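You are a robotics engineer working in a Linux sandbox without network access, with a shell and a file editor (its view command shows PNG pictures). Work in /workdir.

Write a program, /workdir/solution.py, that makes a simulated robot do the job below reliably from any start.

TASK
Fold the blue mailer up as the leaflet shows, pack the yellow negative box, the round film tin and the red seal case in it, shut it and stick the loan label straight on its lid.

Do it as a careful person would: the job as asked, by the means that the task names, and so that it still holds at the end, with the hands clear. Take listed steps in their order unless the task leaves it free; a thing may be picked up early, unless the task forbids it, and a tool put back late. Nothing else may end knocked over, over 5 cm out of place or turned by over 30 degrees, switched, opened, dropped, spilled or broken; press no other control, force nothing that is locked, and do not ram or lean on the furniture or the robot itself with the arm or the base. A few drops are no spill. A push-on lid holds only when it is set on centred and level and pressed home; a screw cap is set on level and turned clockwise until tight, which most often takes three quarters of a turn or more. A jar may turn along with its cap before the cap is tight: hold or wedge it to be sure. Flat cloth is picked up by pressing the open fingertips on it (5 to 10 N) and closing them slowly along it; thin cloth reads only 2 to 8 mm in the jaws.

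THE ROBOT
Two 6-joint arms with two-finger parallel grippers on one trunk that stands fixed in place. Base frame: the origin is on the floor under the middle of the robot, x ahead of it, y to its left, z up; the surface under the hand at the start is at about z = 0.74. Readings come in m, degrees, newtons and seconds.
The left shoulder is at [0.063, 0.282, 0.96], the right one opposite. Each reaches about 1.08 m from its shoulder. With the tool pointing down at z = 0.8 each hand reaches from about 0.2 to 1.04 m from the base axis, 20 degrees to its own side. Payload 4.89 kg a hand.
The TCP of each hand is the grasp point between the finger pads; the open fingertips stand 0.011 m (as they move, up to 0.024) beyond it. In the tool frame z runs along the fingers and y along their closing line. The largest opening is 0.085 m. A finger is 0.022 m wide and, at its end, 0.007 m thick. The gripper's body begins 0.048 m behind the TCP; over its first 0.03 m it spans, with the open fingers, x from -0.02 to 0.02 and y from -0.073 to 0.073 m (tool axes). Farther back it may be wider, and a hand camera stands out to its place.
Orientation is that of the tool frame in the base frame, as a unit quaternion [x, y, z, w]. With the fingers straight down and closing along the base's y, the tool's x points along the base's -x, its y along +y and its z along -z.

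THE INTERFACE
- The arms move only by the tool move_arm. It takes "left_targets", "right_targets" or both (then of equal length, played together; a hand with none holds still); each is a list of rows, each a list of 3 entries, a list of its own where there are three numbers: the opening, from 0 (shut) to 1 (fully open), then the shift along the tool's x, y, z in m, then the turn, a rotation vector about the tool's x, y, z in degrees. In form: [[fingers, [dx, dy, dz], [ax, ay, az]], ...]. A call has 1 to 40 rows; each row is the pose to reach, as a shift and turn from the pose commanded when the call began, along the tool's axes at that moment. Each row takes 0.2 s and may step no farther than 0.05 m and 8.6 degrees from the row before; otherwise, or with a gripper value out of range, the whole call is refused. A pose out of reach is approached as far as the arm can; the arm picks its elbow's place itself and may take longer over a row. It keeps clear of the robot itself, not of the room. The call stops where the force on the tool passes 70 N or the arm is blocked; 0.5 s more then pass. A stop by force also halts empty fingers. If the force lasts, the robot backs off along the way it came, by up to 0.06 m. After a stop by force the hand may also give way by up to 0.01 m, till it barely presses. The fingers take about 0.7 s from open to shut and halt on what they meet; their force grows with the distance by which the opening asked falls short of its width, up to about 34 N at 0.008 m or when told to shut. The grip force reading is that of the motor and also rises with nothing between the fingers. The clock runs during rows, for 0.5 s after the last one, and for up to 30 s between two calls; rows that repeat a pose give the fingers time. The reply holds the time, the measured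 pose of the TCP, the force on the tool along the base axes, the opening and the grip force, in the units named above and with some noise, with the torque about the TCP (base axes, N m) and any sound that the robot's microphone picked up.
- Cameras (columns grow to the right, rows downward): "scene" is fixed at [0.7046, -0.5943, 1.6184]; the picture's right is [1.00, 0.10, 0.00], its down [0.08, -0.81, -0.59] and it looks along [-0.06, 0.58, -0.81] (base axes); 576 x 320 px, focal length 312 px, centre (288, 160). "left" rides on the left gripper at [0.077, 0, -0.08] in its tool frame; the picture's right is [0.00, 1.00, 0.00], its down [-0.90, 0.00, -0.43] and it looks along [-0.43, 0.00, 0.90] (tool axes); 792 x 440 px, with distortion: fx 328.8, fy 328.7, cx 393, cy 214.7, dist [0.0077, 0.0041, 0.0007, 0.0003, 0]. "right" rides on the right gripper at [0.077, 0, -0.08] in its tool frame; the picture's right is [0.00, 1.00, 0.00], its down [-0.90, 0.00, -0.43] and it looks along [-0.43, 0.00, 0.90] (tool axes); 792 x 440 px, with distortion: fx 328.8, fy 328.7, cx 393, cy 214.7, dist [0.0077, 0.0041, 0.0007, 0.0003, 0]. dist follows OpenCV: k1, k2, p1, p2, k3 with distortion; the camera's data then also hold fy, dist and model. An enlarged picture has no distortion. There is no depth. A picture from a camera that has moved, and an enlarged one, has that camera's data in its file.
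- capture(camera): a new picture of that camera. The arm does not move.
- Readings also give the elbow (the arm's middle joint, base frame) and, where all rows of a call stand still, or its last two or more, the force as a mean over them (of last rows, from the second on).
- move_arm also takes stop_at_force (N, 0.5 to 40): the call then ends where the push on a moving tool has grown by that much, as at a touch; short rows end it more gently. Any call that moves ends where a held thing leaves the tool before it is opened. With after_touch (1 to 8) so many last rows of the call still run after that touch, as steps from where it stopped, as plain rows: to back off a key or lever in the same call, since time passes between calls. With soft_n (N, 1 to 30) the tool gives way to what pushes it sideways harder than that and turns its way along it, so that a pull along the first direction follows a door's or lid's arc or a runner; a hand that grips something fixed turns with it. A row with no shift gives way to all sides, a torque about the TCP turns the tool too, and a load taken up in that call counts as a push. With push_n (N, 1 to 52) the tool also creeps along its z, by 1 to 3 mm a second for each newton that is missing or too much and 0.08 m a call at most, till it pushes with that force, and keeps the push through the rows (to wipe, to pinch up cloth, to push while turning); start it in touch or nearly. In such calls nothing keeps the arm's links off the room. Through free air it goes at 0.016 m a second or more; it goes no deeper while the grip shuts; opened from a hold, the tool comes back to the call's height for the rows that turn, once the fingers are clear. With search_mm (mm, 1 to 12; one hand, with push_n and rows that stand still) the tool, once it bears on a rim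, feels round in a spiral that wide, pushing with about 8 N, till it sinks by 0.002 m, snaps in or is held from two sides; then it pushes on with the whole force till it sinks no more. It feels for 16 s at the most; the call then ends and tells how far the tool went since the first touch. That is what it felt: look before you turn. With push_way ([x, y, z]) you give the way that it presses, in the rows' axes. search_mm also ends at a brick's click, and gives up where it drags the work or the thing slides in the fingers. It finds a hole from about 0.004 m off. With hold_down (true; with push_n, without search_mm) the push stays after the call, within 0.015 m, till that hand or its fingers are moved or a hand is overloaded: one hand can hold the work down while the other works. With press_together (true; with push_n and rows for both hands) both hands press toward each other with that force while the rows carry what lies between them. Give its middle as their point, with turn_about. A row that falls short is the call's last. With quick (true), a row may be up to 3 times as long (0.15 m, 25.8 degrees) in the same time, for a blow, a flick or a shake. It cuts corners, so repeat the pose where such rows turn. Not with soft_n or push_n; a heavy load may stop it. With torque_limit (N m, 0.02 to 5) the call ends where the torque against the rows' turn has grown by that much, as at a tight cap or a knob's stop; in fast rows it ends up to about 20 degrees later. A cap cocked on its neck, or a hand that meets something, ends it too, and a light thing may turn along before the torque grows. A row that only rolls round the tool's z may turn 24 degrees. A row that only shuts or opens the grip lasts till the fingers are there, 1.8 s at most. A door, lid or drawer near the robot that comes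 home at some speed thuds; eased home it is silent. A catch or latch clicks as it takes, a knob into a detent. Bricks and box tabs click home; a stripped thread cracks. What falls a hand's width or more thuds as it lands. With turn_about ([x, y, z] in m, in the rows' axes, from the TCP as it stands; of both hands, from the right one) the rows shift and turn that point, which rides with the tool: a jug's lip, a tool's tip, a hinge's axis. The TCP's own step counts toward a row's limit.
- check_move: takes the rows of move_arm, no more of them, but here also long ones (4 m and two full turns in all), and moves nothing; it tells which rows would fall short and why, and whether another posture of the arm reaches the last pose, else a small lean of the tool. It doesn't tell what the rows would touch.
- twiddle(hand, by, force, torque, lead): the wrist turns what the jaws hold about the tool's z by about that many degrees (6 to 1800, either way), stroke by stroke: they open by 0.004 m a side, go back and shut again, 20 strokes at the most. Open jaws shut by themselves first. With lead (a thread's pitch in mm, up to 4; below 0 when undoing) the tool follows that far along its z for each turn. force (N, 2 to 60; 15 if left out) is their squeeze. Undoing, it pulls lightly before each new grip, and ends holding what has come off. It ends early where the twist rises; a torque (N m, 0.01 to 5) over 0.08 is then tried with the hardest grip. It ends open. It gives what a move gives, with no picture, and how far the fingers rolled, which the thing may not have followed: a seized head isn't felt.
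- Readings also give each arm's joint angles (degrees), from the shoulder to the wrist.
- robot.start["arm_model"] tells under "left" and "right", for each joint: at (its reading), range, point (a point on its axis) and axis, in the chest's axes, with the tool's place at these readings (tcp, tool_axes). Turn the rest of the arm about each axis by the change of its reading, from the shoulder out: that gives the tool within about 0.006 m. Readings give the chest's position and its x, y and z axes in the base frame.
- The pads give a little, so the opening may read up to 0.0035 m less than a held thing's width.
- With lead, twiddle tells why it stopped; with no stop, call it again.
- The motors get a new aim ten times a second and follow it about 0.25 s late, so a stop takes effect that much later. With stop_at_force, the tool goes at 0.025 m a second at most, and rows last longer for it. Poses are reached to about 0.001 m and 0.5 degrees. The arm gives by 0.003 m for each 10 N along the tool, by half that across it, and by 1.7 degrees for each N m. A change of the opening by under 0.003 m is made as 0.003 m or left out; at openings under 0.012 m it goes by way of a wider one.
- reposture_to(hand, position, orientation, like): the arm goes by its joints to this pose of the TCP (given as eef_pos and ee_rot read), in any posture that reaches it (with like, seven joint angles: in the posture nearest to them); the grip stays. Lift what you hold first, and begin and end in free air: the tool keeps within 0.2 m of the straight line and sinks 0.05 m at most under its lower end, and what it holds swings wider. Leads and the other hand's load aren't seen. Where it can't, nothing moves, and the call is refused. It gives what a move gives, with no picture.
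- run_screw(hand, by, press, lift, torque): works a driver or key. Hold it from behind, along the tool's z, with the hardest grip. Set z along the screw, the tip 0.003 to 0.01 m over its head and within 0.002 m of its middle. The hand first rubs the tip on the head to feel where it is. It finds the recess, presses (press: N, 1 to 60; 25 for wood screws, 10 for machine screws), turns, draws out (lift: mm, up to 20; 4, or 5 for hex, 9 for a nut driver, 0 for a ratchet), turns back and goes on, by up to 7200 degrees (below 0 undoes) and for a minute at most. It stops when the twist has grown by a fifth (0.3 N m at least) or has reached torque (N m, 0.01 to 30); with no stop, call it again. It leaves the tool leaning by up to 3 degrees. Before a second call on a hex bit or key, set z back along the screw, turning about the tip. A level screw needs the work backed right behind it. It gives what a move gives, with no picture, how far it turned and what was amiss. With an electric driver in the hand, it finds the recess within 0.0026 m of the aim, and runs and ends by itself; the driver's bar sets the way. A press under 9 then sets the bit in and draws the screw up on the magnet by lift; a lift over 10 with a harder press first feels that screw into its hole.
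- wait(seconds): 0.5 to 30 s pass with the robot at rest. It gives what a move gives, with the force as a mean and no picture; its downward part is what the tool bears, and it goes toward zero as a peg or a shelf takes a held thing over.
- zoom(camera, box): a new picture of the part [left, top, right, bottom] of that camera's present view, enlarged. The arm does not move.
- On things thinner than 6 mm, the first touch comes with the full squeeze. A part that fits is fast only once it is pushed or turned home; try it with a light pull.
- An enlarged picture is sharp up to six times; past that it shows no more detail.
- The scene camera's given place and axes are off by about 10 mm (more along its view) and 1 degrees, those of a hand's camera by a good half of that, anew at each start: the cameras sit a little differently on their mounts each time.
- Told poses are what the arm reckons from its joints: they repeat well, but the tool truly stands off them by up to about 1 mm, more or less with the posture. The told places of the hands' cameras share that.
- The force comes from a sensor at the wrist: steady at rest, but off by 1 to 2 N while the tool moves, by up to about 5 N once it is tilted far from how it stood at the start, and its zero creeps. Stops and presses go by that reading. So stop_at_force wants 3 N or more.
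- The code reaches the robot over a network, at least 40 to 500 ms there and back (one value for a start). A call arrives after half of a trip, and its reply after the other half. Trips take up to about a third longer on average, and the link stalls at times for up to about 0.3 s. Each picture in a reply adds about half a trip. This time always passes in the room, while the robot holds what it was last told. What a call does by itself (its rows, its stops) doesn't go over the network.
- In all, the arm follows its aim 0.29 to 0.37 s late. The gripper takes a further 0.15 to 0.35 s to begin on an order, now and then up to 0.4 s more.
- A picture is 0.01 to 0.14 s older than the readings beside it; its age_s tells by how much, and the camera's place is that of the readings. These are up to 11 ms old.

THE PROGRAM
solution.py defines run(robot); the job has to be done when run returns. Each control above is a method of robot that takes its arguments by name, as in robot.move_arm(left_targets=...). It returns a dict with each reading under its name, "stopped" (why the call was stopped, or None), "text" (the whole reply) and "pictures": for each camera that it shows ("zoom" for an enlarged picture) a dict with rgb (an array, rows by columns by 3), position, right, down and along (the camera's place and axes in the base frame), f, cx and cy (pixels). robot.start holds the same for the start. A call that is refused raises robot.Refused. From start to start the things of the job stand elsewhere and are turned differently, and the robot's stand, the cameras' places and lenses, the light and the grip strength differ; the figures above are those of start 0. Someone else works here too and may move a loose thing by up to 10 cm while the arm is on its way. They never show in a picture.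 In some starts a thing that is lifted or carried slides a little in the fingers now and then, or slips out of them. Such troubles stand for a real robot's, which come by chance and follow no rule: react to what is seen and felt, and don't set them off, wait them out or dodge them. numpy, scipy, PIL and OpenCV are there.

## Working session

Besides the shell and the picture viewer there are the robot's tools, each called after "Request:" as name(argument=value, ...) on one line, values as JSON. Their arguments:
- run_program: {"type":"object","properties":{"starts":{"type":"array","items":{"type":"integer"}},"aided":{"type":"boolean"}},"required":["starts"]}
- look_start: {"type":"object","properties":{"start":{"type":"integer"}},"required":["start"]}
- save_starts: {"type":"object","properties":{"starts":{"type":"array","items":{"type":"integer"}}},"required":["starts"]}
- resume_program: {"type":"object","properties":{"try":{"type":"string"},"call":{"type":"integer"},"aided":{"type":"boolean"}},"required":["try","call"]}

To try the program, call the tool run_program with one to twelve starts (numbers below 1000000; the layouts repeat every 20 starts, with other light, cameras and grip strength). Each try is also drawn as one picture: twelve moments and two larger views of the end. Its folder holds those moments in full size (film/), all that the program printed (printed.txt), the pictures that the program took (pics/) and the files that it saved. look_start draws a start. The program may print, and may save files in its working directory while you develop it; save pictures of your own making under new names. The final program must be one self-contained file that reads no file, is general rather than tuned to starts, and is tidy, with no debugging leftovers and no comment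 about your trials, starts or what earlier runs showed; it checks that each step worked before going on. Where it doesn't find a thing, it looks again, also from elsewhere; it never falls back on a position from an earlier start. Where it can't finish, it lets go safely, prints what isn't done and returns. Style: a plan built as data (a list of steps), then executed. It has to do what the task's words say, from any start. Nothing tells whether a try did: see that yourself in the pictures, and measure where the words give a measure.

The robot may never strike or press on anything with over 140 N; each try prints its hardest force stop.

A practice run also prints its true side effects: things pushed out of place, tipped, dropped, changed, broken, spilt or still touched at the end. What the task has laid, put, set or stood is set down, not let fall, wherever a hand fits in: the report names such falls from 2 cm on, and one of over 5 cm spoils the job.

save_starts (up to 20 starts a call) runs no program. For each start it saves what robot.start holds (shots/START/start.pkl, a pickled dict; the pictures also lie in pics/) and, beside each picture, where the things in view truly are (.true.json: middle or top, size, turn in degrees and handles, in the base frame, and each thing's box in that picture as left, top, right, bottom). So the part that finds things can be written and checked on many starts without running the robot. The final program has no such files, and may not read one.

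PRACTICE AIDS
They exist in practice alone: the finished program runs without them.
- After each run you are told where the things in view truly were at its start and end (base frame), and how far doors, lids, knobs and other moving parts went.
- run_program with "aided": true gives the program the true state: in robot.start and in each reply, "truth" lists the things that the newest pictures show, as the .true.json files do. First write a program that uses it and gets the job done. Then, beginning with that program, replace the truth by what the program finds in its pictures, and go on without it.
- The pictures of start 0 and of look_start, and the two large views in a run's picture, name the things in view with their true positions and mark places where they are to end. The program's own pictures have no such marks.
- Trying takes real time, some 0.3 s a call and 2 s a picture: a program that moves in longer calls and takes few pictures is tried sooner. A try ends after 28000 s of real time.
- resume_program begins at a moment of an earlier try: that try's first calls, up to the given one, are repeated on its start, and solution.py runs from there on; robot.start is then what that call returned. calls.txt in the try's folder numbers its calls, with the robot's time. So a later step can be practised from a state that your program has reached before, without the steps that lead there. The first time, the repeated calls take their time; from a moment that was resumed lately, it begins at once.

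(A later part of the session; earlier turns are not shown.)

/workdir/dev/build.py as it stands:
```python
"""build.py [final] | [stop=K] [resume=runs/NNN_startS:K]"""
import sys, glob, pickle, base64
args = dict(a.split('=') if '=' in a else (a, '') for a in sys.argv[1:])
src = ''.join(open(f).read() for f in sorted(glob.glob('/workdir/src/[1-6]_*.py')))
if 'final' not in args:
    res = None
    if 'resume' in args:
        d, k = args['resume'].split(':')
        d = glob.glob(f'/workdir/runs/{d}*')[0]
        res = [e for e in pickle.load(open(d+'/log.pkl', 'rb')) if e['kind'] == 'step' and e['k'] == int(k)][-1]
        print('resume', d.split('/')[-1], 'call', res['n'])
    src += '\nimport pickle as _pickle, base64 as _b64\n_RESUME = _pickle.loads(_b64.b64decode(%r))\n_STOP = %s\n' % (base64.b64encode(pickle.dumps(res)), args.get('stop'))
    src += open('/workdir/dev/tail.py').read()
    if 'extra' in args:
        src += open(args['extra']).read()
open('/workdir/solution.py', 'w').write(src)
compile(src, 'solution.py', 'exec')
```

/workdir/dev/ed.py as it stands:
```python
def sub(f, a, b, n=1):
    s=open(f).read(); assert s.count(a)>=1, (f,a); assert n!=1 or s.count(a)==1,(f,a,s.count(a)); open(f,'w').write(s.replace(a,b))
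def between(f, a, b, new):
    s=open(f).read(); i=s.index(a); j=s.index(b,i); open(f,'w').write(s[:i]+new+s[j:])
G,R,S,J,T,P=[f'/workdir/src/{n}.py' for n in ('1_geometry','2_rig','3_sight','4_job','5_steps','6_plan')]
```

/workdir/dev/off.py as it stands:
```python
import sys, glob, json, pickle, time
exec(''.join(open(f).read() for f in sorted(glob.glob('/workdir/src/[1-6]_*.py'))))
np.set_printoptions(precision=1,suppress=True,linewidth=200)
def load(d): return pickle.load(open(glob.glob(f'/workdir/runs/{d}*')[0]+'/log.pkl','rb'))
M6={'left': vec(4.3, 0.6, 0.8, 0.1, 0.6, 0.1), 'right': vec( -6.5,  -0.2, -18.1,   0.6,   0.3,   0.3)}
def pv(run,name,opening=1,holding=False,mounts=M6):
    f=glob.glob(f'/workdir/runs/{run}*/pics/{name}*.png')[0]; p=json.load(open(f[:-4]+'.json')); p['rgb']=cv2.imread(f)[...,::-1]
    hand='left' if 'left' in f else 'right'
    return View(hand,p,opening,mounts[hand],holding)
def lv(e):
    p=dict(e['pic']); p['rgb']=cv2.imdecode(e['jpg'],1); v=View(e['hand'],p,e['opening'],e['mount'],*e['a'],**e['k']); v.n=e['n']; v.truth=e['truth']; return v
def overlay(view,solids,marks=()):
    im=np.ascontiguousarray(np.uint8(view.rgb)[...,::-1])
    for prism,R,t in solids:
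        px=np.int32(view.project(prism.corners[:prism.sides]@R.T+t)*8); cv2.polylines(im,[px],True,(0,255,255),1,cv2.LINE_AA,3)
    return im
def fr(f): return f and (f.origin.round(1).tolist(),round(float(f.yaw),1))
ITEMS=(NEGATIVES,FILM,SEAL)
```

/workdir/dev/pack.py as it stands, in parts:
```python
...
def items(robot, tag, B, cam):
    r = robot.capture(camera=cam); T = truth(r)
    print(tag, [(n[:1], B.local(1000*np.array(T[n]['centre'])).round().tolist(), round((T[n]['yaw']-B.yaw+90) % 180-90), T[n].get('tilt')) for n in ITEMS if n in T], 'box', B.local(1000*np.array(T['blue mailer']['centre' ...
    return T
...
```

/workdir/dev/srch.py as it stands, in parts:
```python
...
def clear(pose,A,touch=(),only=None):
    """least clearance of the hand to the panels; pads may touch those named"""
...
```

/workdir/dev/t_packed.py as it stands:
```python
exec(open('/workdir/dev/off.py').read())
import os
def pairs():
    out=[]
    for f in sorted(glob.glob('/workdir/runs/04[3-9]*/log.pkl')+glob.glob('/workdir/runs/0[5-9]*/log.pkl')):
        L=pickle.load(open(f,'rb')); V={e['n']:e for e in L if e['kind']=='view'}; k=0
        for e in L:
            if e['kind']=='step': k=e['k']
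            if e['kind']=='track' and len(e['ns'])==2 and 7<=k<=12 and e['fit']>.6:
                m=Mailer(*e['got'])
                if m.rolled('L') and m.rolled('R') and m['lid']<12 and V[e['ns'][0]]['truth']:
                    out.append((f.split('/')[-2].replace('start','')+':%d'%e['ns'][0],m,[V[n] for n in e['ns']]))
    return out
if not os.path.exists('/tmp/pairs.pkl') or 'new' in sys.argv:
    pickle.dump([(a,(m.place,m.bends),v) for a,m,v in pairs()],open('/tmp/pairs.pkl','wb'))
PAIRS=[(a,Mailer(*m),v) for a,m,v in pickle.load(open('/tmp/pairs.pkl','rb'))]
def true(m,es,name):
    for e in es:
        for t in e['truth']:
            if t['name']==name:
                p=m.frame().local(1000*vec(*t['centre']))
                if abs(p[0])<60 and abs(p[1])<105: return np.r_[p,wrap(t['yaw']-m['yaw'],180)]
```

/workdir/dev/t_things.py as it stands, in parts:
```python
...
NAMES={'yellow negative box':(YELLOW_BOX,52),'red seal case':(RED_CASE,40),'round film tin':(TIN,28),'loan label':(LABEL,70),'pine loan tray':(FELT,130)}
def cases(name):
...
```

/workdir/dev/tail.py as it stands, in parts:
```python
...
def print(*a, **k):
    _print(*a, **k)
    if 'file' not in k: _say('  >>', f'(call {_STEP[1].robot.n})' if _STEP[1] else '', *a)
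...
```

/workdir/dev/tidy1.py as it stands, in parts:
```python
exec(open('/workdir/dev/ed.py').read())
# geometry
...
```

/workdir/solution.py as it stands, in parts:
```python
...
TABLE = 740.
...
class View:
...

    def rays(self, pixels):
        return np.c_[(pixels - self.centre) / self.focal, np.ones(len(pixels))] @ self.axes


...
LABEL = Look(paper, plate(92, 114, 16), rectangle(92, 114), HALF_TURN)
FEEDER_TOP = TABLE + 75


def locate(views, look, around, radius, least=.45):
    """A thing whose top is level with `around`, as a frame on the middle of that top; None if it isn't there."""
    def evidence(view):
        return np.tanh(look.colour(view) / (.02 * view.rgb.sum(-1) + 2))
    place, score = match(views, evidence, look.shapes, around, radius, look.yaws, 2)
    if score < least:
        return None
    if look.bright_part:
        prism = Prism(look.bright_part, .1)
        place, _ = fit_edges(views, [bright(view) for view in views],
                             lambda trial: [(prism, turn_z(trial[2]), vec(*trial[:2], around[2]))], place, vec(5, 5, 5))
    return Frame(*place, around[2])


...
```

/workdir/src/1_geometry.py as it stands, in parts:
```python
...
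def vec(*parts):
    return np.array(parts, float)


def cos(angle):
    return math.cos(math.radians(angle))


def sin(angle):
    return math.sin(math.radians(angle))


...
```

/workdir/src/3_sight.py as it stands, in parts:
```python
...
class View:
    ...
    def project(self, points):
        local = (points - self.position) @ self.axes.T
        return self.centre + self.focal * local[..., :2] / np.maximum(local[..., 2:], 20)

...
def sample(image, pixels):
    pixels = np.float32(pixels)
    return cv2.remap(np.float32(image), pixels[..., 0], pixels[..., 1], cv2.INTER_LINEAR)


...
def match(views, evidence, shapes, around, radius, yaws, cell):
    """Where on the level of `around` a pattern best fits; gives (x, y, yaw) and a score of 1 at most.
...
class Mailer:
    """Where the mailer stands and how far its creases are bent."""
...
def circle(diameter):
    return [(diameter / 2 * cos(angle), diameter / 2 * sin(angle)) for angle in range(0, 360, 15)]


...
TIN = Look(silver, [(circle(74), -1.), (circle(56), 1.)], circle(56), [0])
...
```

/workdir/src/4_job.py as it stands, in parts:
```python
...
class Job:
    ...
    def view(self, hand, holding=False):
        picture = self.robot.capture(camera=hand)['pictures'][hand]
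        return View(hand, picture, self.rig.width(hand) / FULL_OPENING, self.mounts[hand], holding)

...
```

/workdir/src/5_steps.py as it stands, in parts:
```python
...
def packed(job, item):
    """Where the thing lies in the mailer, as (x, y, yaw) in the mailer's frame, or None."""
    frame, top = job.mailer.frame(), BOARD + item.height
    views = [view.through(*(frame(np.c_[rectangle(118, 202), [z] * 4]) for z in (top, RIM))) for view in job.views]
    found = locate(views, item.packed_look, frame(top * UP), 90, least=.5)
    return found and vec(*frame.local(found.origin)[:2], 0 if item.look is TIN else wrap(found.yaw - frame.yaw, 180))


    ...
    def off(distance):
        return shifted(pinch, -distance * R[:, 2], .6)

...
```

```bash
cd /workdir && cat > dev/t_warm.py <<'EOF'
exec(open('/workdir/dev/t_things.py').read())
import random
random.seed(1)
def tinted(v,k,g=1):
    v=copy.copy(v); v.rgb=np.float32(np.clip(v.rgb*vec(k**-.5,g,k**.5),0,255)); return v
def score(v,look,around,radius):
    def evidence(view): return np.tanh(look.colour(view) / (.02 * view.rgb.sum(-1) + 2))
    return match([v],evidence,look.shapes,around,radius,look.yaws,2)
if __name__=='__main__':
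  for name,(look,_) in NAMES.items():
    C=list(cases(name)); random.shuffle(C); C=C[:40]
    print(name,len(C))
    for k in (.7,.78,.86,1,1.15,1.3):
        S=[];bad=0
        for tag,v,top,t in C:
            place,s=score(tinted(v,k),look,top,130)
            ok=place is not None and np.linalg.norm(place[:2]-top[:2])<(12 if 'tray' not in name else 25)
            bad+=(not ok) and s>.45; S.append(s if ok else 0)
        S=np.array(S); print(f'  cast {k}: min {S.min():.2f} p10 {np.percentile(S,10):.2f} med {np.median(S):.2f} missed {(S<.45).sum()} wrong {bad}')
EOF
time python3 dev/t_warm.py
cat > /tmp/a.py <<'EOF'
exec(open('/workdir/dev/off.py').read())
Z={'left':np.zeros(6),'right':np.zeros(6)}
for n in ('284','286','288','298','309'):
    v=pv('060_start808091',n+'_left',1,n in('288','298','309'),Z)
    def evidence(view): return np.tanh(TIN.colour(view) / (.02 * view.rgb.sum(-1) + 2))
    print(n,match([v],evidence,TIN.shapes,vec(516,462,762),130,[0],2))
    px=v.project(vec(516,462,762)+np.array([(20*cos(a),20*sin(a),0) for a in range(0,360,45)]))
    c=sample(v.rgb,px[None])[0]; print(c.round().astype(int).tolist(),(c.min(1)/c.max(1)).round(2).tolist())
EOF
python3 /tmp/a.py
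```

```text
yellow negative box 40
  cast 0.7: min 0.00 p10 0.53 med 0.69 missed 3 wrong 1
  cast 0.78: min 0.00 p10 0.53 med 0.72 missed 3 wrong 1
  cast 0.86: min 0.00 p10 0.53 med 0.73 missed 3 wrong 1
  cast 1: min 0.00 p10 0.53 med 0.76 missed 3 wrong 1
  cast 1.15: min 0.00 p10 0.52 med 0.78 missed 3 wrong 1
  cast 1.3: min 0.00 p10 0.50 med 0.77 missed 4 wrong 1
red seal case 40
  cast 0.7: min 0.00 p10 0.67 med 0.80 missed 2 wrong 2
  cast 0.78: min 0.00 p10 0.67 med 0.80 missed 2 wrong 2
  cast 0.86: min 0.00 p10 0.65 med 0.80 missed 2 wrong 2
  cast 1: min 0.00 p10 0.56 med 0.81 missed 2 wrong 2
  cast 1.15: min 0.00 p10 0.45 med 0.80 missed 5 wrong 2
  cast 1.3: min 0.00 p10 0.43 med 0.79 missed 5 wrong 2
round film tin 40
  cast 0.7: min 0.00 p10 0.00 med 0.00 missed 37 wrong 0
  cast 0.78: min 0.00 p10 0.00 med 0.34 missed 25 wrong 0
  cast 0.86: min 0.00 p10 0.00 med 0.69 missed 13 wrong 0
  cast 1: min 0.00 p10 0.00 med 0.87 missed 5 wrong 3
  cast 1.15: min 0.00 p10 0.00 med 0.87 missed 6 wrong 3
  cast 1.3: min 0.00 p10 0.00 med 0.58 missed 13 wrong 2
loan label 40
  cast 0.7: min 0.00 p10 0.00 med 0.42 missed 20 wrong 0
  cast 0.78: min 0.00 p10 0.00 med 0.69 missed 17 wrong 1
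  cast 0.86: min 0.00 p10 0.40 med 0.77 missed 9 wrong 1
  cast 1: min 0.00 p10 0.76 med 0.83 missed 2 wrong 2
  cast 1.15: min 0.00 p10 0.72 med 0.80 missed 1 wrong 1
  cast 1.3: min 0.00 p10 0.50 med 0.71 missed 2 wrong 0
pine loan tray 40
  cast 0.7: min 0.00 p10 0.00 med 0.63 missed 11 wrong 4
  cast 0.78: min 0.00 p10 0.38 med 0.67 missed 6 wrong 4
  cast 0.86: min 0.00 p10 0.55 med 0.68 missed 3 wrong 3
  cast 1: min 0.00 p10 0.60 med 0.70 missed 3 wrong 3
  cast 1.15: min 0.00 p10 0.60 med 0.68 missed 2 wrong 2
  cast 1.3: min 0.00 p10 0.47 med 0.62 missed 4 wrong 2
284 (array([518., 466.,   0.]), np.float32(0.5870039))
[[229, 197, 177], [253, 220, 192], [196, 173, 160], [228, 202, 186], [248, 220, 207], [252, 226, 212], [231, 206, 193], [196, 173, 158]] [0.7699999809265137, 0.7599999904632568, 0.8199999928474426, 0.8199999928474426, 0.8299999833106995, 0.8399999737739563, 0.8399999737739563, 0.8100000023841858]
286 (array([518., 466.,   0.]), np.float32(0.6752805))
[[254, 229, 204], [255, 238, 205], [201, 176, 163], [237, 210, 196], [255, 239, 225], [255, 239, 226], [239, 213, 198], [206, 180, 167]] [0.800000011920929, 0.800000011920929, 0.8100000023841858, 0.8199999928474426, 0.8799999952316284, 0.8899999856948853, 0.8299999833106995, 0.8100000023841858]
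288 (array([512., 464.,   0.]), np.float32(0.45108274))
[[227, 200, 185], [192, 162, 146], [173, 147, 134], [169, 145, 131], [255, 218, 185], [187, 162, 149], [230, 204, 191], [251, 223, 209]] [0.8100000023841858, 0.7599999904632568, 0.7799999713897705, 0.7799999713897705, 0.7300000190734863, 0.800000011920929, 0.8299999833106995, 0.8299999833106995]
298 (array([512., 464.,   0.]), np.float32(0.44762486))
[[226, 199, 185], [193, 165, 146], [172, 147, 133], [169, 147, 131], [253, 216, 186], [191, 168, 155], [226, 199, 185], [248, 219, 207]] [0.8199999928474426, 0.7599999904632568, 0.7699999809265137, 0.7799999713897705, 0.7400000095367432, 0.8100000023841858, 0.8199999928474426, 0.8399999737739563]
309 (array([516., 466.,   0.]), np.float32(0.5687941))
[[255, 227, 201], [255, 231, 199], [183, 159, 145], [181, 158, 144], [211, 186, 174], [197, 173, 160], [185, 159, 147], [194, 169, 157]] [0.7900000214576721, 0.7799999713897705, 0.7900000214576721, 0.800000011920929, 0.8199999928474426, 0.8100000023841858, 0.800000011920929, 0.8100000023841858]
real	1m33.911s
user	1m32.995s
sys	0m2.875s
```

```bash
cd /workdir && cat > dev/t_warm2.py <<'EOF'
__name__='x'
exec(open('/workdir/dev/t_warm.py').read())
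CASTS=(.86,1,1.16,1.35)
for name in ('round film tin','loan label','pine loan tray'):
    look,r=NAMES[name]
    C=list(cases(name)); random.shuffle(C); C=C[:36]
    # drop cases where the thing is not on its own place (held, packed, hidden)
    keep=[]
    for tag,v,top,t in C:
        place,s=max((score(tinted(v,c),look,top,130) for c in CASTS),key=lambda f:f[1])
        if place is None or np.linalg.norm(place[:2]-top[:2])>(12 if 'tray' not in name else 25) or s<.45:
            print('   off at cast 1:',tag,top,None if place is None else place,round(s,2), 'plain',score(v,look,top,130))
            im=np.uint8(v.rgb)[...,::-1].copy(); cv2.circle(im,tuple(np.int32(v.project(top))),6,(0,255,255),1); cv2.imwrite(f'/tmp/off_{name[:4].strip()}_{tag.replace(":","_")}.png',im)
        else: keep.append((tag,v,top,t))
    print(name,len(keep))
    for k in (.7,.82,1,1.25):
        S=[];bad=0;F=[];F0=[]
        for tag,v,top,t in keep:
            w=tinted(v,k)
            place,s=max((score(tinted(w,c),look,top,200) for c in CASTS),key=lambda f:f[1])
            ok=place is not None and np.linalg.norm(place[:2]-top[:2])<(12 if 'tray' not in name else 25)
            bad+=(not ok) and s>.45; S.append(s if ok else 0)
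            if k==1:
                hole=cv2.fillConvexPoly(np.zeros(w.clear.shape,np.uint8),np.int32(w.project(top+np.array([(1.25*r*cos(a),1.25*r*sin(a),0) for a in range(0,360,20)]))),1)>0
                w.rgb=w.rgb.copy(); w.rgb[hole]=(40,40,40)
                F.append(max(score(tinted(w,c),look,top,260)[1] for c in CASTS)); F0.append(score(w,look,top,260)[1])
        S=np.array(S); print(f'  cast {k}: min {S.min():.2f} p10 {np.percentile(S,10):.2f} med {np.median(S):.2f} missed {(S<.45).sum()} wrong {bad}', *( ['false: new',np.percentile(F,[50,90,100]).round(2).tolist(),'old',np.percentile(F0,[50,90,100]).round(2).tolist()] if F else []),flush=True)
EOF
rm -f /tmp/off_*; time python3 dev/t_warm2.py
```

```text
   off at cast 1: 055_332:288 [612.  93. 760.] [598. -31.   0.] 0.41 plain (array([598., -33.,   0.]), np.float32(0.39794213))
   off at cast 1: 055_332:351 [614.  94. 760.] [494.  92.   0.] 0.32 plain (None, 0)
round film tin 34
  cast 0.7: min 0.00 p10 0.66 med 0.85 missed 1 wrong 1
  cast 0.82: min 0.00 p10 0.76 med 0.89 missed 1 wrong 1
  cast 1: min 0.00 p10 0.74 med 0.89 missed 1 wrong 1 false: new [0.48, 0.52, 0.57] old [0.44, 0.52, 0.57]
  cast 1.25: min 0.00 p10 0.16 med 0.89 missed 4 wrong 3
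   off at cast 1: 6r [ 679. -428.  816.] [ 673. -400.    0.] 0.69 plain (array([ 673., -400.,    0.]), np.float32(0.68841803))
   off at cast 1: 309r [ 582. -382.  816.] [ 588. -398.   -5.] 0.77 plain (array([ 588., -398.,   -5.]), np.float32(0.7669745))
loan label 34
  cast 0.7: min 0.72 p10 0.76 med 0.82 missed 0 wrong 0
  cast 0.82: min 0.74 p10 0.79 med 0.83 missed 0 wrong 0
  cast 1: min 0.72 p10 0.79 med 0.83 missed 0 wrong 0 false: new [0.47, 0.56, 0.58] old [0.31, 0.35, 0.53]
  cast 1.25: min 0.67 p10 0.78 med 0.83 missed 0 wrong 0
   off at cast 1: 312l [540. 345. 745.] [474. 339. -90.] 0.7 plain (array([474., 337., -90.]), np.float32(0.68604296))
   off at cast 1: 048_100:2 [618. 321. 745.] [678. 321. -90.] 0.63 plain (array([678., 321., -90.]), np.float32(0.6299873))
pine loan tray 34
  cast 0.7: min 0.60 p10 0.66 med 0.72 missed 0 wrong 0
  cast 0.82: min 0.61 p10 0.67 med 0.71 missed 0 wrong 0
  cast 1: min 0.60 p10 0.66 med 0.71 missed 0 wrong 0 false: new [0.33, 0.35, 0.36] old [0.31, 0.35, 0.35]
  cast 1.25: min 0.00 p10 0.66 med 0.70 missed 1 wrong 1
real	3m34.559s
user	3m33.281s
sys	0m2.569s
```

```bash
cd /workdir && cp solution.py solution_060.py && python3 - <<'EOF'
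exec(open('/workdir/dev/ed.py').read())
sub(S,'''    def rays(self, pixels):''','''    def tinted(self, cast):
        """The same view, with blue raised against red by that factor."""
        view = copy.copy(self)
        view.rgb = self.rgb * np.float32([cast ** -.5, 1, cast ** .5])
        return view

    def rays(self, pixels):''')
sub(S,'''FEEDER_TOP = TABLE + 75
''','''FEEDER_TOP = TABLE + 75
CASTS = {1.: 1., .86: .75, 1.16: .75, 1.35: .75}  # white balances for cool or warm light, with the trust put in each
''')
sub(S,'''    place, score = match(views, evidence, look.shapes, around, radius, look.yaws, 2)
    if score < least:''','''
    def attempt(cast):
        found, fit = match([view.tinted(cast) for view in views], evidence, look.shapes, around, radius, look.yaws, 2)
        return found, fit * CASTS[cast]
    place, score = max(map(attempt, CASTS), key=lambda result: result[1])
    if score < least:''')
EOF
awk 'length>120' src/*.py
cat > dev/t_warm3.py <<'EOF'
__name__='x'
exec(open('/workdir/dev/t_warm.py').read())
NEW=dict(CASTS)
def both(f):
    global CASTS
    CASTS={1.:1.}; a=f(); CASTS=NEW; return a,f()
Z={'left':np.zeros(6),'right':np.zeros(6)}
for n in ('284','286','288','298','309'):
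    v=pv('060_start808091',n+'_left',1,n in('288','298','309'),Z)
    print(n,*map(fr,both(lambda: locate([v],TIN,vec(516,462,762),130,.5))))
for name,(look,r) in NAMES.items():
    C=list(cases(name)); random.shuffle(C); C=C[:30]
    for k in (.75,1,1.2):
        res=np.zeros((2,3),int)
        for tag,v,top,t in C:
            w=tinted(v,k)
            for i,f in enumerate(both(lambda: locate([w],look,top,130))):
                res[i,1 if not f else 0 if np.linalg.norm(f.origin[:2]-top[:2])<(12 if 'tray' not in name else 25) else 2]+=1
        print(name,k,'right/none/wrong old',res[0],'new',res[1],flush=True)
EOF
time python3 dev/t_warm3.py
```

```text
284 ([517.2, 467.0, 762.0], -0.3) ([517.2, 467.0, 762.0], -0.3)
286 ([516.7, 466.5, 762.0], -0.1) ([516.7, 466.5, 762.0], -0.1)
288 None ([510.4, 464.7, 762.0], -0.4)
298 None ([510.4, 465.0, 762.0], -0.3)
309 ([517.4, 468.0, 762.0], 1.1) ([517.4, 468.1, 762.0], 0.2)
yellow negative box 0.75 right/none/wrong old [28  1  1] new [28  1  1]
yellow negative box 1 right/none/wrong old [28  1  1] new [28  1  1]
yellow negative box 1.2 right/none/wrong old [28  1  1] new [28  1  1]
red seal case 0.75 right/none/wrong old [29  0  1] new [29  0  1]
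red seal case 1 right/none/wrong old [29  0  1] new [29  0  1]
red seal case 1.2 right/none/wrong old [27  2  1] new [27  2  1]
round film tin 0.75 right/none/wrong old [ 4 25  1] new [26  3  1]
round film tin 1 right/none/wrong old [26  1  3] new [26  1  3]
round film tin 1.2 right/none/wrong old [26  3  1] new [26  3  1]
loan label 0.75 right/none/wrong old [17 12  1] new [29  0  1]
loan label 1 right/none/wrong old [29  0  1] new [29  0  1]
loan label 1.2 right/none/wrong old [29  0  1] new [29  0  1]
pine loan tray 0.75 right/none/wrong old [26  2  2] new [28  0  2]
pine loan tray 1 right/none/wrong old [29  0  1] new [29  0  1]
pine loan tray 1.2 right/none/wrong old [30  0  0] new [30  0  0]
real	2m38.548s
user	2m37.013s
sys	0m3.014s
```

```bash
cd /workdir && cat > dev/t_warm4.py <<'EOF'
exec(open('/workdir/dev/t_packed.py').read())
import random, types
random.seed(2)
NEW=dict(CASTS)
P=random.sample(PAIRS,min(70,len(PAIRS))); print(len(PAIRS))
for k in (.78,1,1.2):
    res={i.name:np.zeros((2,5),int) for i in ITEMS}
    for tag,m,es in P:
        views=[lv(e).tinted(k) for e in es]
        for v in views: v.rgb=v.rgb.clip(0,255)
        job=types.SimpleNamespace(mailer=m,views=views)
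        for item in ITEMS:
            t=true(m,es,item.name)
            for i,c in enumerate(({1.:1.},NEW)):
                CASTS=c; f=packed(job,item)
                col=(0 if f is None else 1) if t is None else 3 if f is None else 2 if np.linalg.norm(f[:2]-t[:2])<10 else 4
                res[item.name][i,col]+=1
    for n,r in res.items(): print(k,n,'absent ok/false | present ok/missed/wrong: old',r[0],'new',r[1],flush=True)
EOF
time python3 dev/t_warm4.py new
```

```text
22
0.78 yellow negative box absent ok/false | present ok/missed/wrong: old [16  0  6  0  0] new [16  0  6  0  0]
0.78 round film tin absent ok/false | present ok/missed/wrong: old [18  0  4  0  0] new [18  0  4  0  0]
0.78 red seal case absent ok/false | present ok/missed/wrong: old [21  0  1  0  0] new [21  0  1  0  0]
1 yellow negative box absent ok/false | present ok/missed/wrong: old [16  0  6  0  0] new [16  0  6  0  0]
1 round film tin absent ok/false | present ok/missed/wrong: old [18  0  4  0  0] new [18  0  4  0  0]
1 red seal case absent ok/false | present ok/missed/wrong: old [21  0  1  0  0] new [21  0  1  0  0]
1.2 yellow negative box absent ok/false | present ok/missed/wrong: old [16  0  6  0  0] new [16  0  6  0  0]
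1.2 round film tin absent ok/false | present ok/missed/wrong: old [18  0  4  0  0] new [18  0  4  0  0]
1.2 red seal case absent ok/false | present ok/missed/wrong: old [21  0  1  0  0] new [21  0  1  0  0]
real	0m35.125s
user	0m34.857s
sys	0m0.387s
```

```bash
cd /workdir && cat > dev/t_warm5.py <<'EOF'
exec(open('/workdir/dev/t_things.py').read())
import types
NEW=dict(CASTS); ims=[]
for name in ('round film tin','red seal case','yellow negative box'):
    look,r=NAMES[name]; n=0
    for tag,v,top,t in cases(name):
        f=locate([v],look,top,130); n+=1
        if f and np.linalg.norm(f.origin[:2]-top[:2])>12:
            im=np.uint8(v.rgb)[...,::-1].copy(); cv2.circle(im,tuple(np.int32(v.project(top))),7,(0,255,255),2); cv2.circle(im,tuple(np.int32(v.project(f.origin))),7,(255,0,255),2)
            cv2.putText(im,tag+' '+name,(4,26),0,.9,(0,255,255),2); ims.append(cv2.resize(im,None,fx=.45,fy=.45,interpolation=cv2.INTER_AREA))
    print(name,n,len(ims),flush=True)
ims=ims[:24]; ims+=[0*ims[0]]*(-len(ims)%4)
cv2.imwrite('/tmp/wrong.png',np.vstack([np.hstack(ims[i:i+4]) for i in range(0,len(ims),4)]))
EOF
cat > dev/t_warm6.py <<'EOF'
exec(open('/workdir/dev/off.py').read())
import types
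NEW=dict(CASTS); n=diff=0
for f in sorted(glob.glob('/workdir/runs/05[789]*/log.pkl')):
    L=pickle.load(open(f,'rb')); V={e['n']:e for e in L if e['kind']=='view'}; k=0
    for e in L:
        if e['kind']=='step': k=e['k']
        if e['kind']=='track' and e['fit']>.6 and (7<=k<=12 and len(e['ns'])==2 or k>=16):
            job=types.SimpleNamespace(mailer=Mailer(*e['got']),views=[lv(V[i]) for i in e['ns']])
            fs=[partial(packed,job,i) for i in ITEMS] if k<=12 else [partial(label_on_lid,job,job.views)]
            for j,fn in enumerate(fs):
                CASTS={1.:1.}; a=fn(); CASTS=NEW; b=fn(); n+=1
                if (a is None)!=(b is None) or a is not None and abs(a-b).max()>1.5:
                    diff+=1; print(f.split('/')[-2],k,e['ns'],j,a,b,flush=True)
print(n,diff)
EOF
(time python3 dev/t_warm5.py) & (time python3 dev/t_warm6.py); wait
```

```text
round film tin 109 7
red seal case 94 9
yellow negative box 84 10
652 0
real	1m5.878s
user	1m2.880s
sys	0m0.874s

real	2m51.539s
user	2m46.362s
sys	0m1.378s
```

View /tmp/wrong.png

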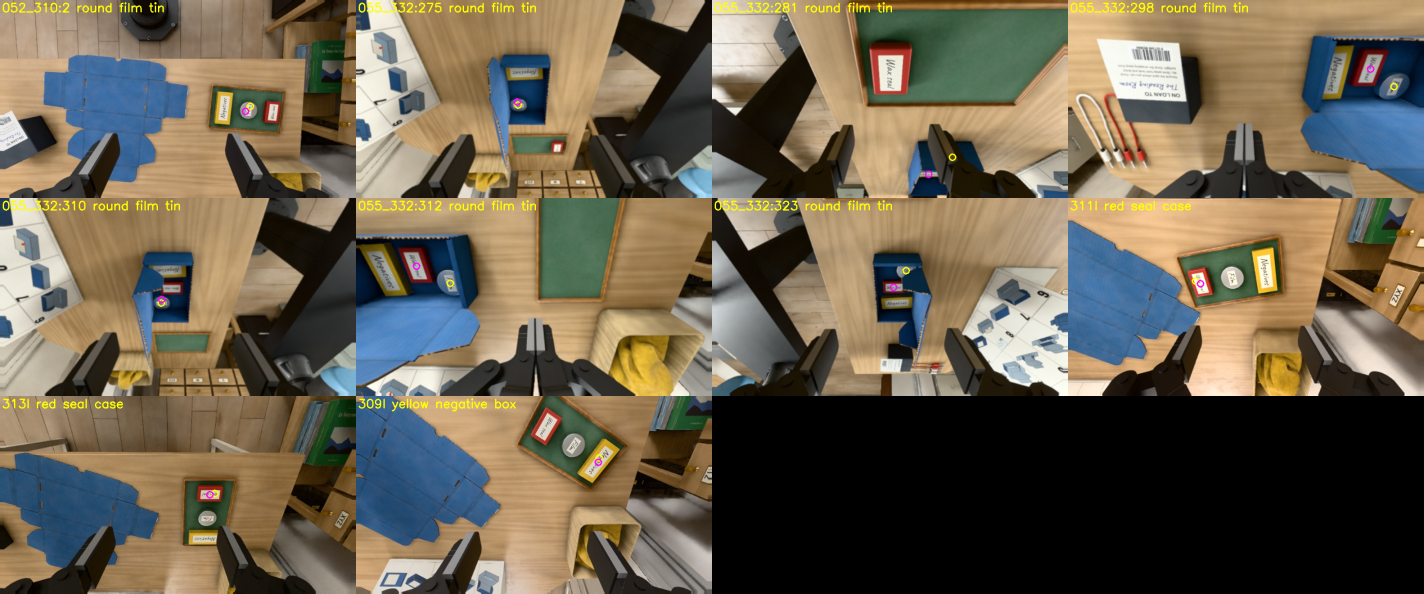

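```bash
cd /workdir && cp -r src src_061 && python3 dev/build.py final && diff solution_060.py solution.py
```

```text
415a416,421
>     def tinted(self, cast):
>         """The same view, with blue raised against red by that factor."""
>         view = copy.copy(self)
>         view.rgb = self.rgb * np.float32([cast ** -.5, 1, cast ** .5])
>         return view
> 
725a732
> CASTS = {1.: 1., .86: .75, 1.16: .75, 1.35: .75}  # white balances for cool or warm light, with the trust put in each
732c739,743
<     place, score = match(views, evidence, look.shapes, around, radius, look.yaws, 2)
---
> 
>     def attempt(cast):
>         found, fit = match([view.tinted(cast) for view in views], evidence, look.shapes, around, radius, look.yaws, 2)
>         return found, fit * CASTS[cast]
>     place, score = max(map(attempt, CASTS), key=lambda result: result[1])
```

Request:
run_program(starts=[61001,23745,480129,91130,7052,333334,58216,749999,120071,44455,602203,86422], aided=false)

```text
start 61001: the program ran to its end; ended at 1048 s after 386 calls; force stops 0; side effects: none; picture: runs/061_start61001/film.png
truly, at the start (base frame, m): blue mailer middle [0.696, 0.064, 0.741], turned -53.0 degrees; yellow negative box middle [0.77, 0.395, 0.753], turned -90.0 degrees; blue mailer inside top [0.7, 0.066, 0.743], turned -53.0 degrees; round film tin middle [0.689, 0.395, 0.753], turned -90.0 degrees; red seal case middle [0.608, 0.395, 0.753], turned -90.0 degrees; loan label middle [0.739, -0.297, 0.815], turned -84.0 degrees; blue mailer right front ear middle [0.702, -0.097, 0.741], turned to -0.0 degrees (shut 90.0, open 0.0); label feeder middle [0.775, -0.293, 0.777], turned -84.0 degrees; pine loan tray middle [0.69, 0.395, 0.745], turned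 -90.0 degrees; blue mailer front wall middle [0.622, 0.008, 0.741], turned to 0.0 degrees (shut 90.0, open 0.0); blue mailer left inner wall middle [0.572, 0.232, 0.741], turned to 0.0 degrees (shut 90.0, open 0.0); blue mailer right outer wall middle [0.78, -0.049, 0.741], turned to 0.0 degrees (shut 90.0, open 0.0); blue mailer right wall top middle [0.801, -0.077, 0.741], turned to 0.0 degrees (shut 90.0, open 0.0); blue mailer right inner wall middle [0.821, -0.104, 0.741], turned to 0.0 degrees (shut 90.0, open 0.0); blue mailer left wall top middle [0.592, 0.204, 0.741], turned to 0.0 degrees (shut 90.0, open 0.0); blue mailer left back ear middle [0.691, 0.225, 0.741], turned to 0.0 degrees (shut 90.0, open 0.0)
truly, at the end (base frame, m): loan label middle [0.633, 0.015, 0.804], turned -90.0 degrees; blue mailer left wall top middle [0.629, 0.138, 0.805], turned to 79.5 degrees (shut 90.0, open 0.0); blue mailer right wall top middle [0.633, -0.073, 0.805], turned to 83.5 degrees (shut 90.0, open 0.0); blue mailer left lid wing middle [0.63, 0.129, 0.779], turned to 90.9 degrees (shut 90.0, open 0.0); blue mailer right lid wing middle [0.634, -0.064, 0.779], turned to 91.1 degrees (shut 90.0, open 0.0); blue mailer left outer wall middle [0.629, 0.141, 0.773], turned to 89.7 degrees (shut 90.0, open 0.0); blue mailer left inner wall middle [0.629, 0.134, 0.775], turned to 99.7 degrees (shut 90.0, open 0.0); blue mailer right outer wall middle [0.633, -0.076, 0.773], turned to 89.6 degrees (shut 90.0, open 0.0); blue mailer right inner wall middle [0.633, -0.069, 0.774], turned to 95.8 degrees (shut 90.0, open 0.0); blue mailer lid middle [0.632, 0.033, 0.802], turned to 91.5 degrees (shut 90.0, open 0.0); blue mailer front wall middle [0.569, 0.031, 0.773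], turned to 89.4 degrees (shut 90.0, open 0.0); blue mailer tuck flap middle [0.573, 0.031, 0.772], turned to 88.1 degrees (shut 90.0, open 0.0); blue mailer back wall middle [0.692, 0.034, 0.773], turned to 90.7 degrees (shut 90.0, open 0.0); label feeder middle [0.776, -0.293, 0.777], turned -84.0 degrees; pine loan tray middle [0.689, 0.395, 0.745], turned -90.0 degrees
truly, parts that move: blue mailer right front ear turns from 90 (shut) to 0 (open) degrees: -0 at the start, -62.8 to 172 on the way, 89.5 at the end; blue mailer front wall turns from 90 (shut) to 0 (open) degrees: 0 at the start, 0 to 157 on the way, 89.4 at the end; blue mailer left inner wall turns from 90 (shut) to 0 (open) degrees: 0 at the start, 0 to 139.1 on the way, 99.7 at the end; blue mailer right outer wall turns from 90 (shut) to 0 (open) degrees: 0 at the start, 0 to 90.5 on the way, 89.6 at the end; blue mailer right wall top turns from 90 (shut) to 0 (open) degrees: 0 at the start, -0.8 to 84.8 on the way, 83.5 at the end; blue mailer right inner wall turns from 90 (shut) to 0 (open) degrees: 0 at the start, 0 to 141.1 on the way, 95.8 at the end; blue mailer left wall top turns from 90 (shut) to 0 (open) degrees: 0 at the start, -0.6 to 80.9 on the way, 79.5 at the end; blue mailer left back ear turns from 90 (shut) to 0 (open) degrees: 0 at the start, -60.8 to 168.1 on the way, 89.6 at the end
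All done.

start 23745: the program ran to its end; ended at 942 s after 367 calls; force stops 0; side effects: none; picture: runs/061_start23745/film.png
truly, at the start (base frame, m): blue mailer middle [0.672, 0.007, 0.741], turned -107.0 degrees; yellow negative box middle [0.653, 0.436, 0.753], turned 54.0 degrees; blue mailer inside top [0.676, 0.005, 0.743], turned -107.0 degrees; round film tin middle [0.719, 0.388, 0.753], turned 54.0 degrees; red seal case middle [0.784, 0.341, 0.753], turned 54.0 degrees; loan label middle [0.737, -0.332, 0.815], turned -88.0 degrees; blue mailer right inner wall middle [0.61, -0.193, 0.741], turned to 0.0 degrees (shut 90.0, open 0.0); blue mailer right front ear middle [0.545, -0.092, 0.741], turned to -0.0 degrees (shut 90.0, open 0.0); blue mailer right wall top middle [0.62, -0.16, 0.741], turned to 0.0 degrees (shut 90.0, open 0.0); pine loan tray middle [0.718, 0.389, 0.745], turned 54.0 degrees; blue mailer right outer wall middle [0.63, -0.127, 0.741], turned to 0.0 degrees (shut 90.0, open 0.0); blue mailer right back ear middle [0.72, -0.147, 0.741], turned to 0.0 degrees (shut 90.0, open 0.0); blue mailer front wall middle [0.584, 0.034, 0.741], turned to 0.0 degrees (shut 90.0, open 0.0); blue mailer left inner wall middle [0.735, 0.206, 0.741], turned to 0.0 degrees (shut 90.0, open 0.0); blue mailer left front ear middle [0.624, 0.16, 0.741], turned to -0.0 degrees (shut 90.0, open 0.0); blue mailer left wall top middle [0.725, 0.173, 0.741], turned to 0.0 degrees (shut 90.0, open 0.0)
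truly, at the end (base frame, m): loan label middle [0.643, 0.042, 0.804], turned -88.0 degrees; blue mailer left wall top middle [0.636, 0.165, 0.805], turned to 81.9 degrees (shut 90.0, open 0.0); blue mailer right wall top middle [0.643, -0.045, 0.805], turned to 82.2 degrees (shut 90.0, open 0.0); blue mailer left lid wing middle [0.637, 0.157, 0.779], turned to 90.3 degrees (shut 90.0, open 0.0); blue mailer right lid wing middle [0.643, -0.037, 0.779], turned to 90.4 degrees (shut 90.0, open 0.0); blue mailer left outer wall middle [0.636, 0.168, 0.773], turned to 89.6 degrees (shut 90.0, open 0.0); blue mailer left inner wall middle [0.636, 0.161, 0.774], turned to 97.4 degrees (shut 90.0, open 0.0); blue mailer right outer wall middle [0.643, -0.048, 0.773], turned to 89.6 degrees (shut 90.0, open 0.0); blue mailer right inner wall middle [0.643, -0.041, 0.774], turned to 97.1 degrees (shut 90.0, open 0.0); blue mailer lid middle [0.64, 0.06, 0.802], turned to 91.5 degrees (shut 90.0, open 0.0); blue mailer front wall middle [0.578, 0.058, 0.773], turned to 89.4 degrees (shut 90.0, open 0.0); blue mailer tuck flap middle [0.581, 0.058, 0.772], turned to 88.1 degrees (shut 90.0, open 0.0); blue mailer back wall middle [0.7, 0.062, 0.773], turned to 90.7 degrees (shut 90.0, open 0.0); pine loan tray middle [0.719, 0.388, 0.745], turned 54.0 degrees; label feeder middle [0.774, -0.331, 0.777], turned -88.0 degrees
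truly, parts that move: blue mailer right inner wall turns from 90 (shut) to 0 (open) degrees: 0 at the start, 0 to 141 on the way, 97.1 at the end; blue mailer right front ear turns from 90 (shut) to 0 (open) degrees: -0 at the start, -63.7 to 172 on the way, 89.5 at the end; blue mailer right wall top turns from 90 (shut) to 0 (open) degrees: 0 at the start, -0.7 to 83.4 on the way, 82.2 at the end; blue mailer right outer wall turns from 90 (shut) to 0 (open) degrees: 0 at the start, 0 to 90.5 on the way, 89.6 at the end; blue mailer right back ear turns from 90 (shut) to 0 (open) degrees: 0 at the start, -32.2 to 162.9 on the way, 89.6 at the end; blue mailer front wall turns from 90 (shut) to 0 (open) degrees: 0 at the start, 0 to 157.5 on the way, 89.4 at the end; blue mailer left inner wall turns from 90 (shut) to 0 (open) degrees: 0 at the start, 0 to 139.4 on the way, 97.4 at the end; blue mailer left front ear turns from 90 (shut) to 0 (open) degrees: -0 at the start, -67 to 172 on the way, 89.5 at the end
All done.

start 480129: the program ran to its end; ended at 1107 s after 396 calls; force stops 0; side effects: none; picture: runs/061_start480129/film.png
truly, at the start (base frame, m): blue mailer middle [0.568, -0.066, 0.741], turned -131.0 degrees; yellow negative box middle [0.547, 0.42, 0.753], turned -31.0 degrees; blue mailer inside top [0.571, -0.068, 0.743], turned -131.0 degrees; round film tin middle [0.505, 0.35, 0.753], turned -31.0 degrees; red seal case middle [0.463, 0.281, 0.753], turned -31.0 degrees; loan label middle [0.582, -0.382, 0.815], turned -94.0 degrees; pine loan tray middle [0.506, 0.351, 0.745], turned -31.0 degrees; blue mailer right back ear middle [0.55, -0.226, 0.741], turned to 0.0 degrees (shut 90.0, open 0.0);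 blue mailer right outer wall middle [0.476, -0.171, 0.741], turned to 0.0 degrees (shut 90.0, open 0.0); blue mailer right wall top middle [0.453, -0.197, 0.741], turned to 0.0 degrees (shut 90.0, open 0.0); blue mailer right inner wall middle [0.43, -0.223, 0.741], turned to 0.0 degrees (shut 90.0, open 0.0); blue mailer right lid wing middle [0.628, -0.278, 0.741], turned to 0.0 degrees (shut 90.0, open 0.0); blue mailer back wall middle [0.638, -0.127, 0.741], turned to -0.0 degrees (shut 90.0, open 0.0); label feeder middle [0.619, -0.385, 0.777], turned -94.0 degrees; blue mailer right front ear middle [0.412, -0.105, 0.741], turned to -0.0 degrees (shut 90.0, open 0.0); blue mailer lid middle [0.707, -0.187, 0.741], turned to 0.0 degrees (shut 90.0, open 0.0)
truly, at the end (base frame, m): loan label middle [0.584, -0.008, 0.804], turned -93.0 degrees; blue mailer left wall top middle [0.589, 0.114, 0.805], turned to 83.0 degrees (shut 90.0, open 0.0); blue mailer right wall top middle [0.581, -0.096, 0.805], turned to 80.9 degrees (shut 90.0, open 0.0); blue mailer left lid wing middle [0.59, 0.105, 0.779], turned to 91.3 degrees (shut 90.0, open 0.0); blue mailer right lid wing middle [0.583, -0.088, 0.779], turned to 91.8 degrees (shut 90.0, open 0.0); blue mailer left outer wall middle [0.589, 0.117, 0.773], turned to 89.6 degrees (shut 90.0, open 0.0); blue mailer left inner wall middle [0.589, 0.11, 0.774], turned to 96.3 degrees (shut 90.0, open 0.0); blue mailer right outer wall middle [0.581, -0.1, 0.773], turned to 89.6 degrees (shut 90.0, open 0.0); blue mailer right inner wall middle [0.582, -0.093, 0.775], turned to 98.4 degrees (shut 90.0, open 0.0); blue mailer lid middle [0.586, 0.009, 0.802], turned to 91.5 degrees (shut 90.0, open 0.0); blue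 mailer front wall middle [0.524, 0.011, 0.773], turned to 89.4 degrees (shut 90.0, open 0.0); blue mailer tuck flap middle [0.527, 0.011, 0.772], turned to 88.1 degrees (shut 90.0, open 0.0); blue mailer back wall middle [0.646, 0.006, 0.773], turned to 90.7 degrees (shut 90.0, open 0.0); label feeder middle [0.619, -0.385, 0.777], turned -94.0 degrees; pine loan tray middle [0.505, 0.351, 0.745], turned -31.0 degrees
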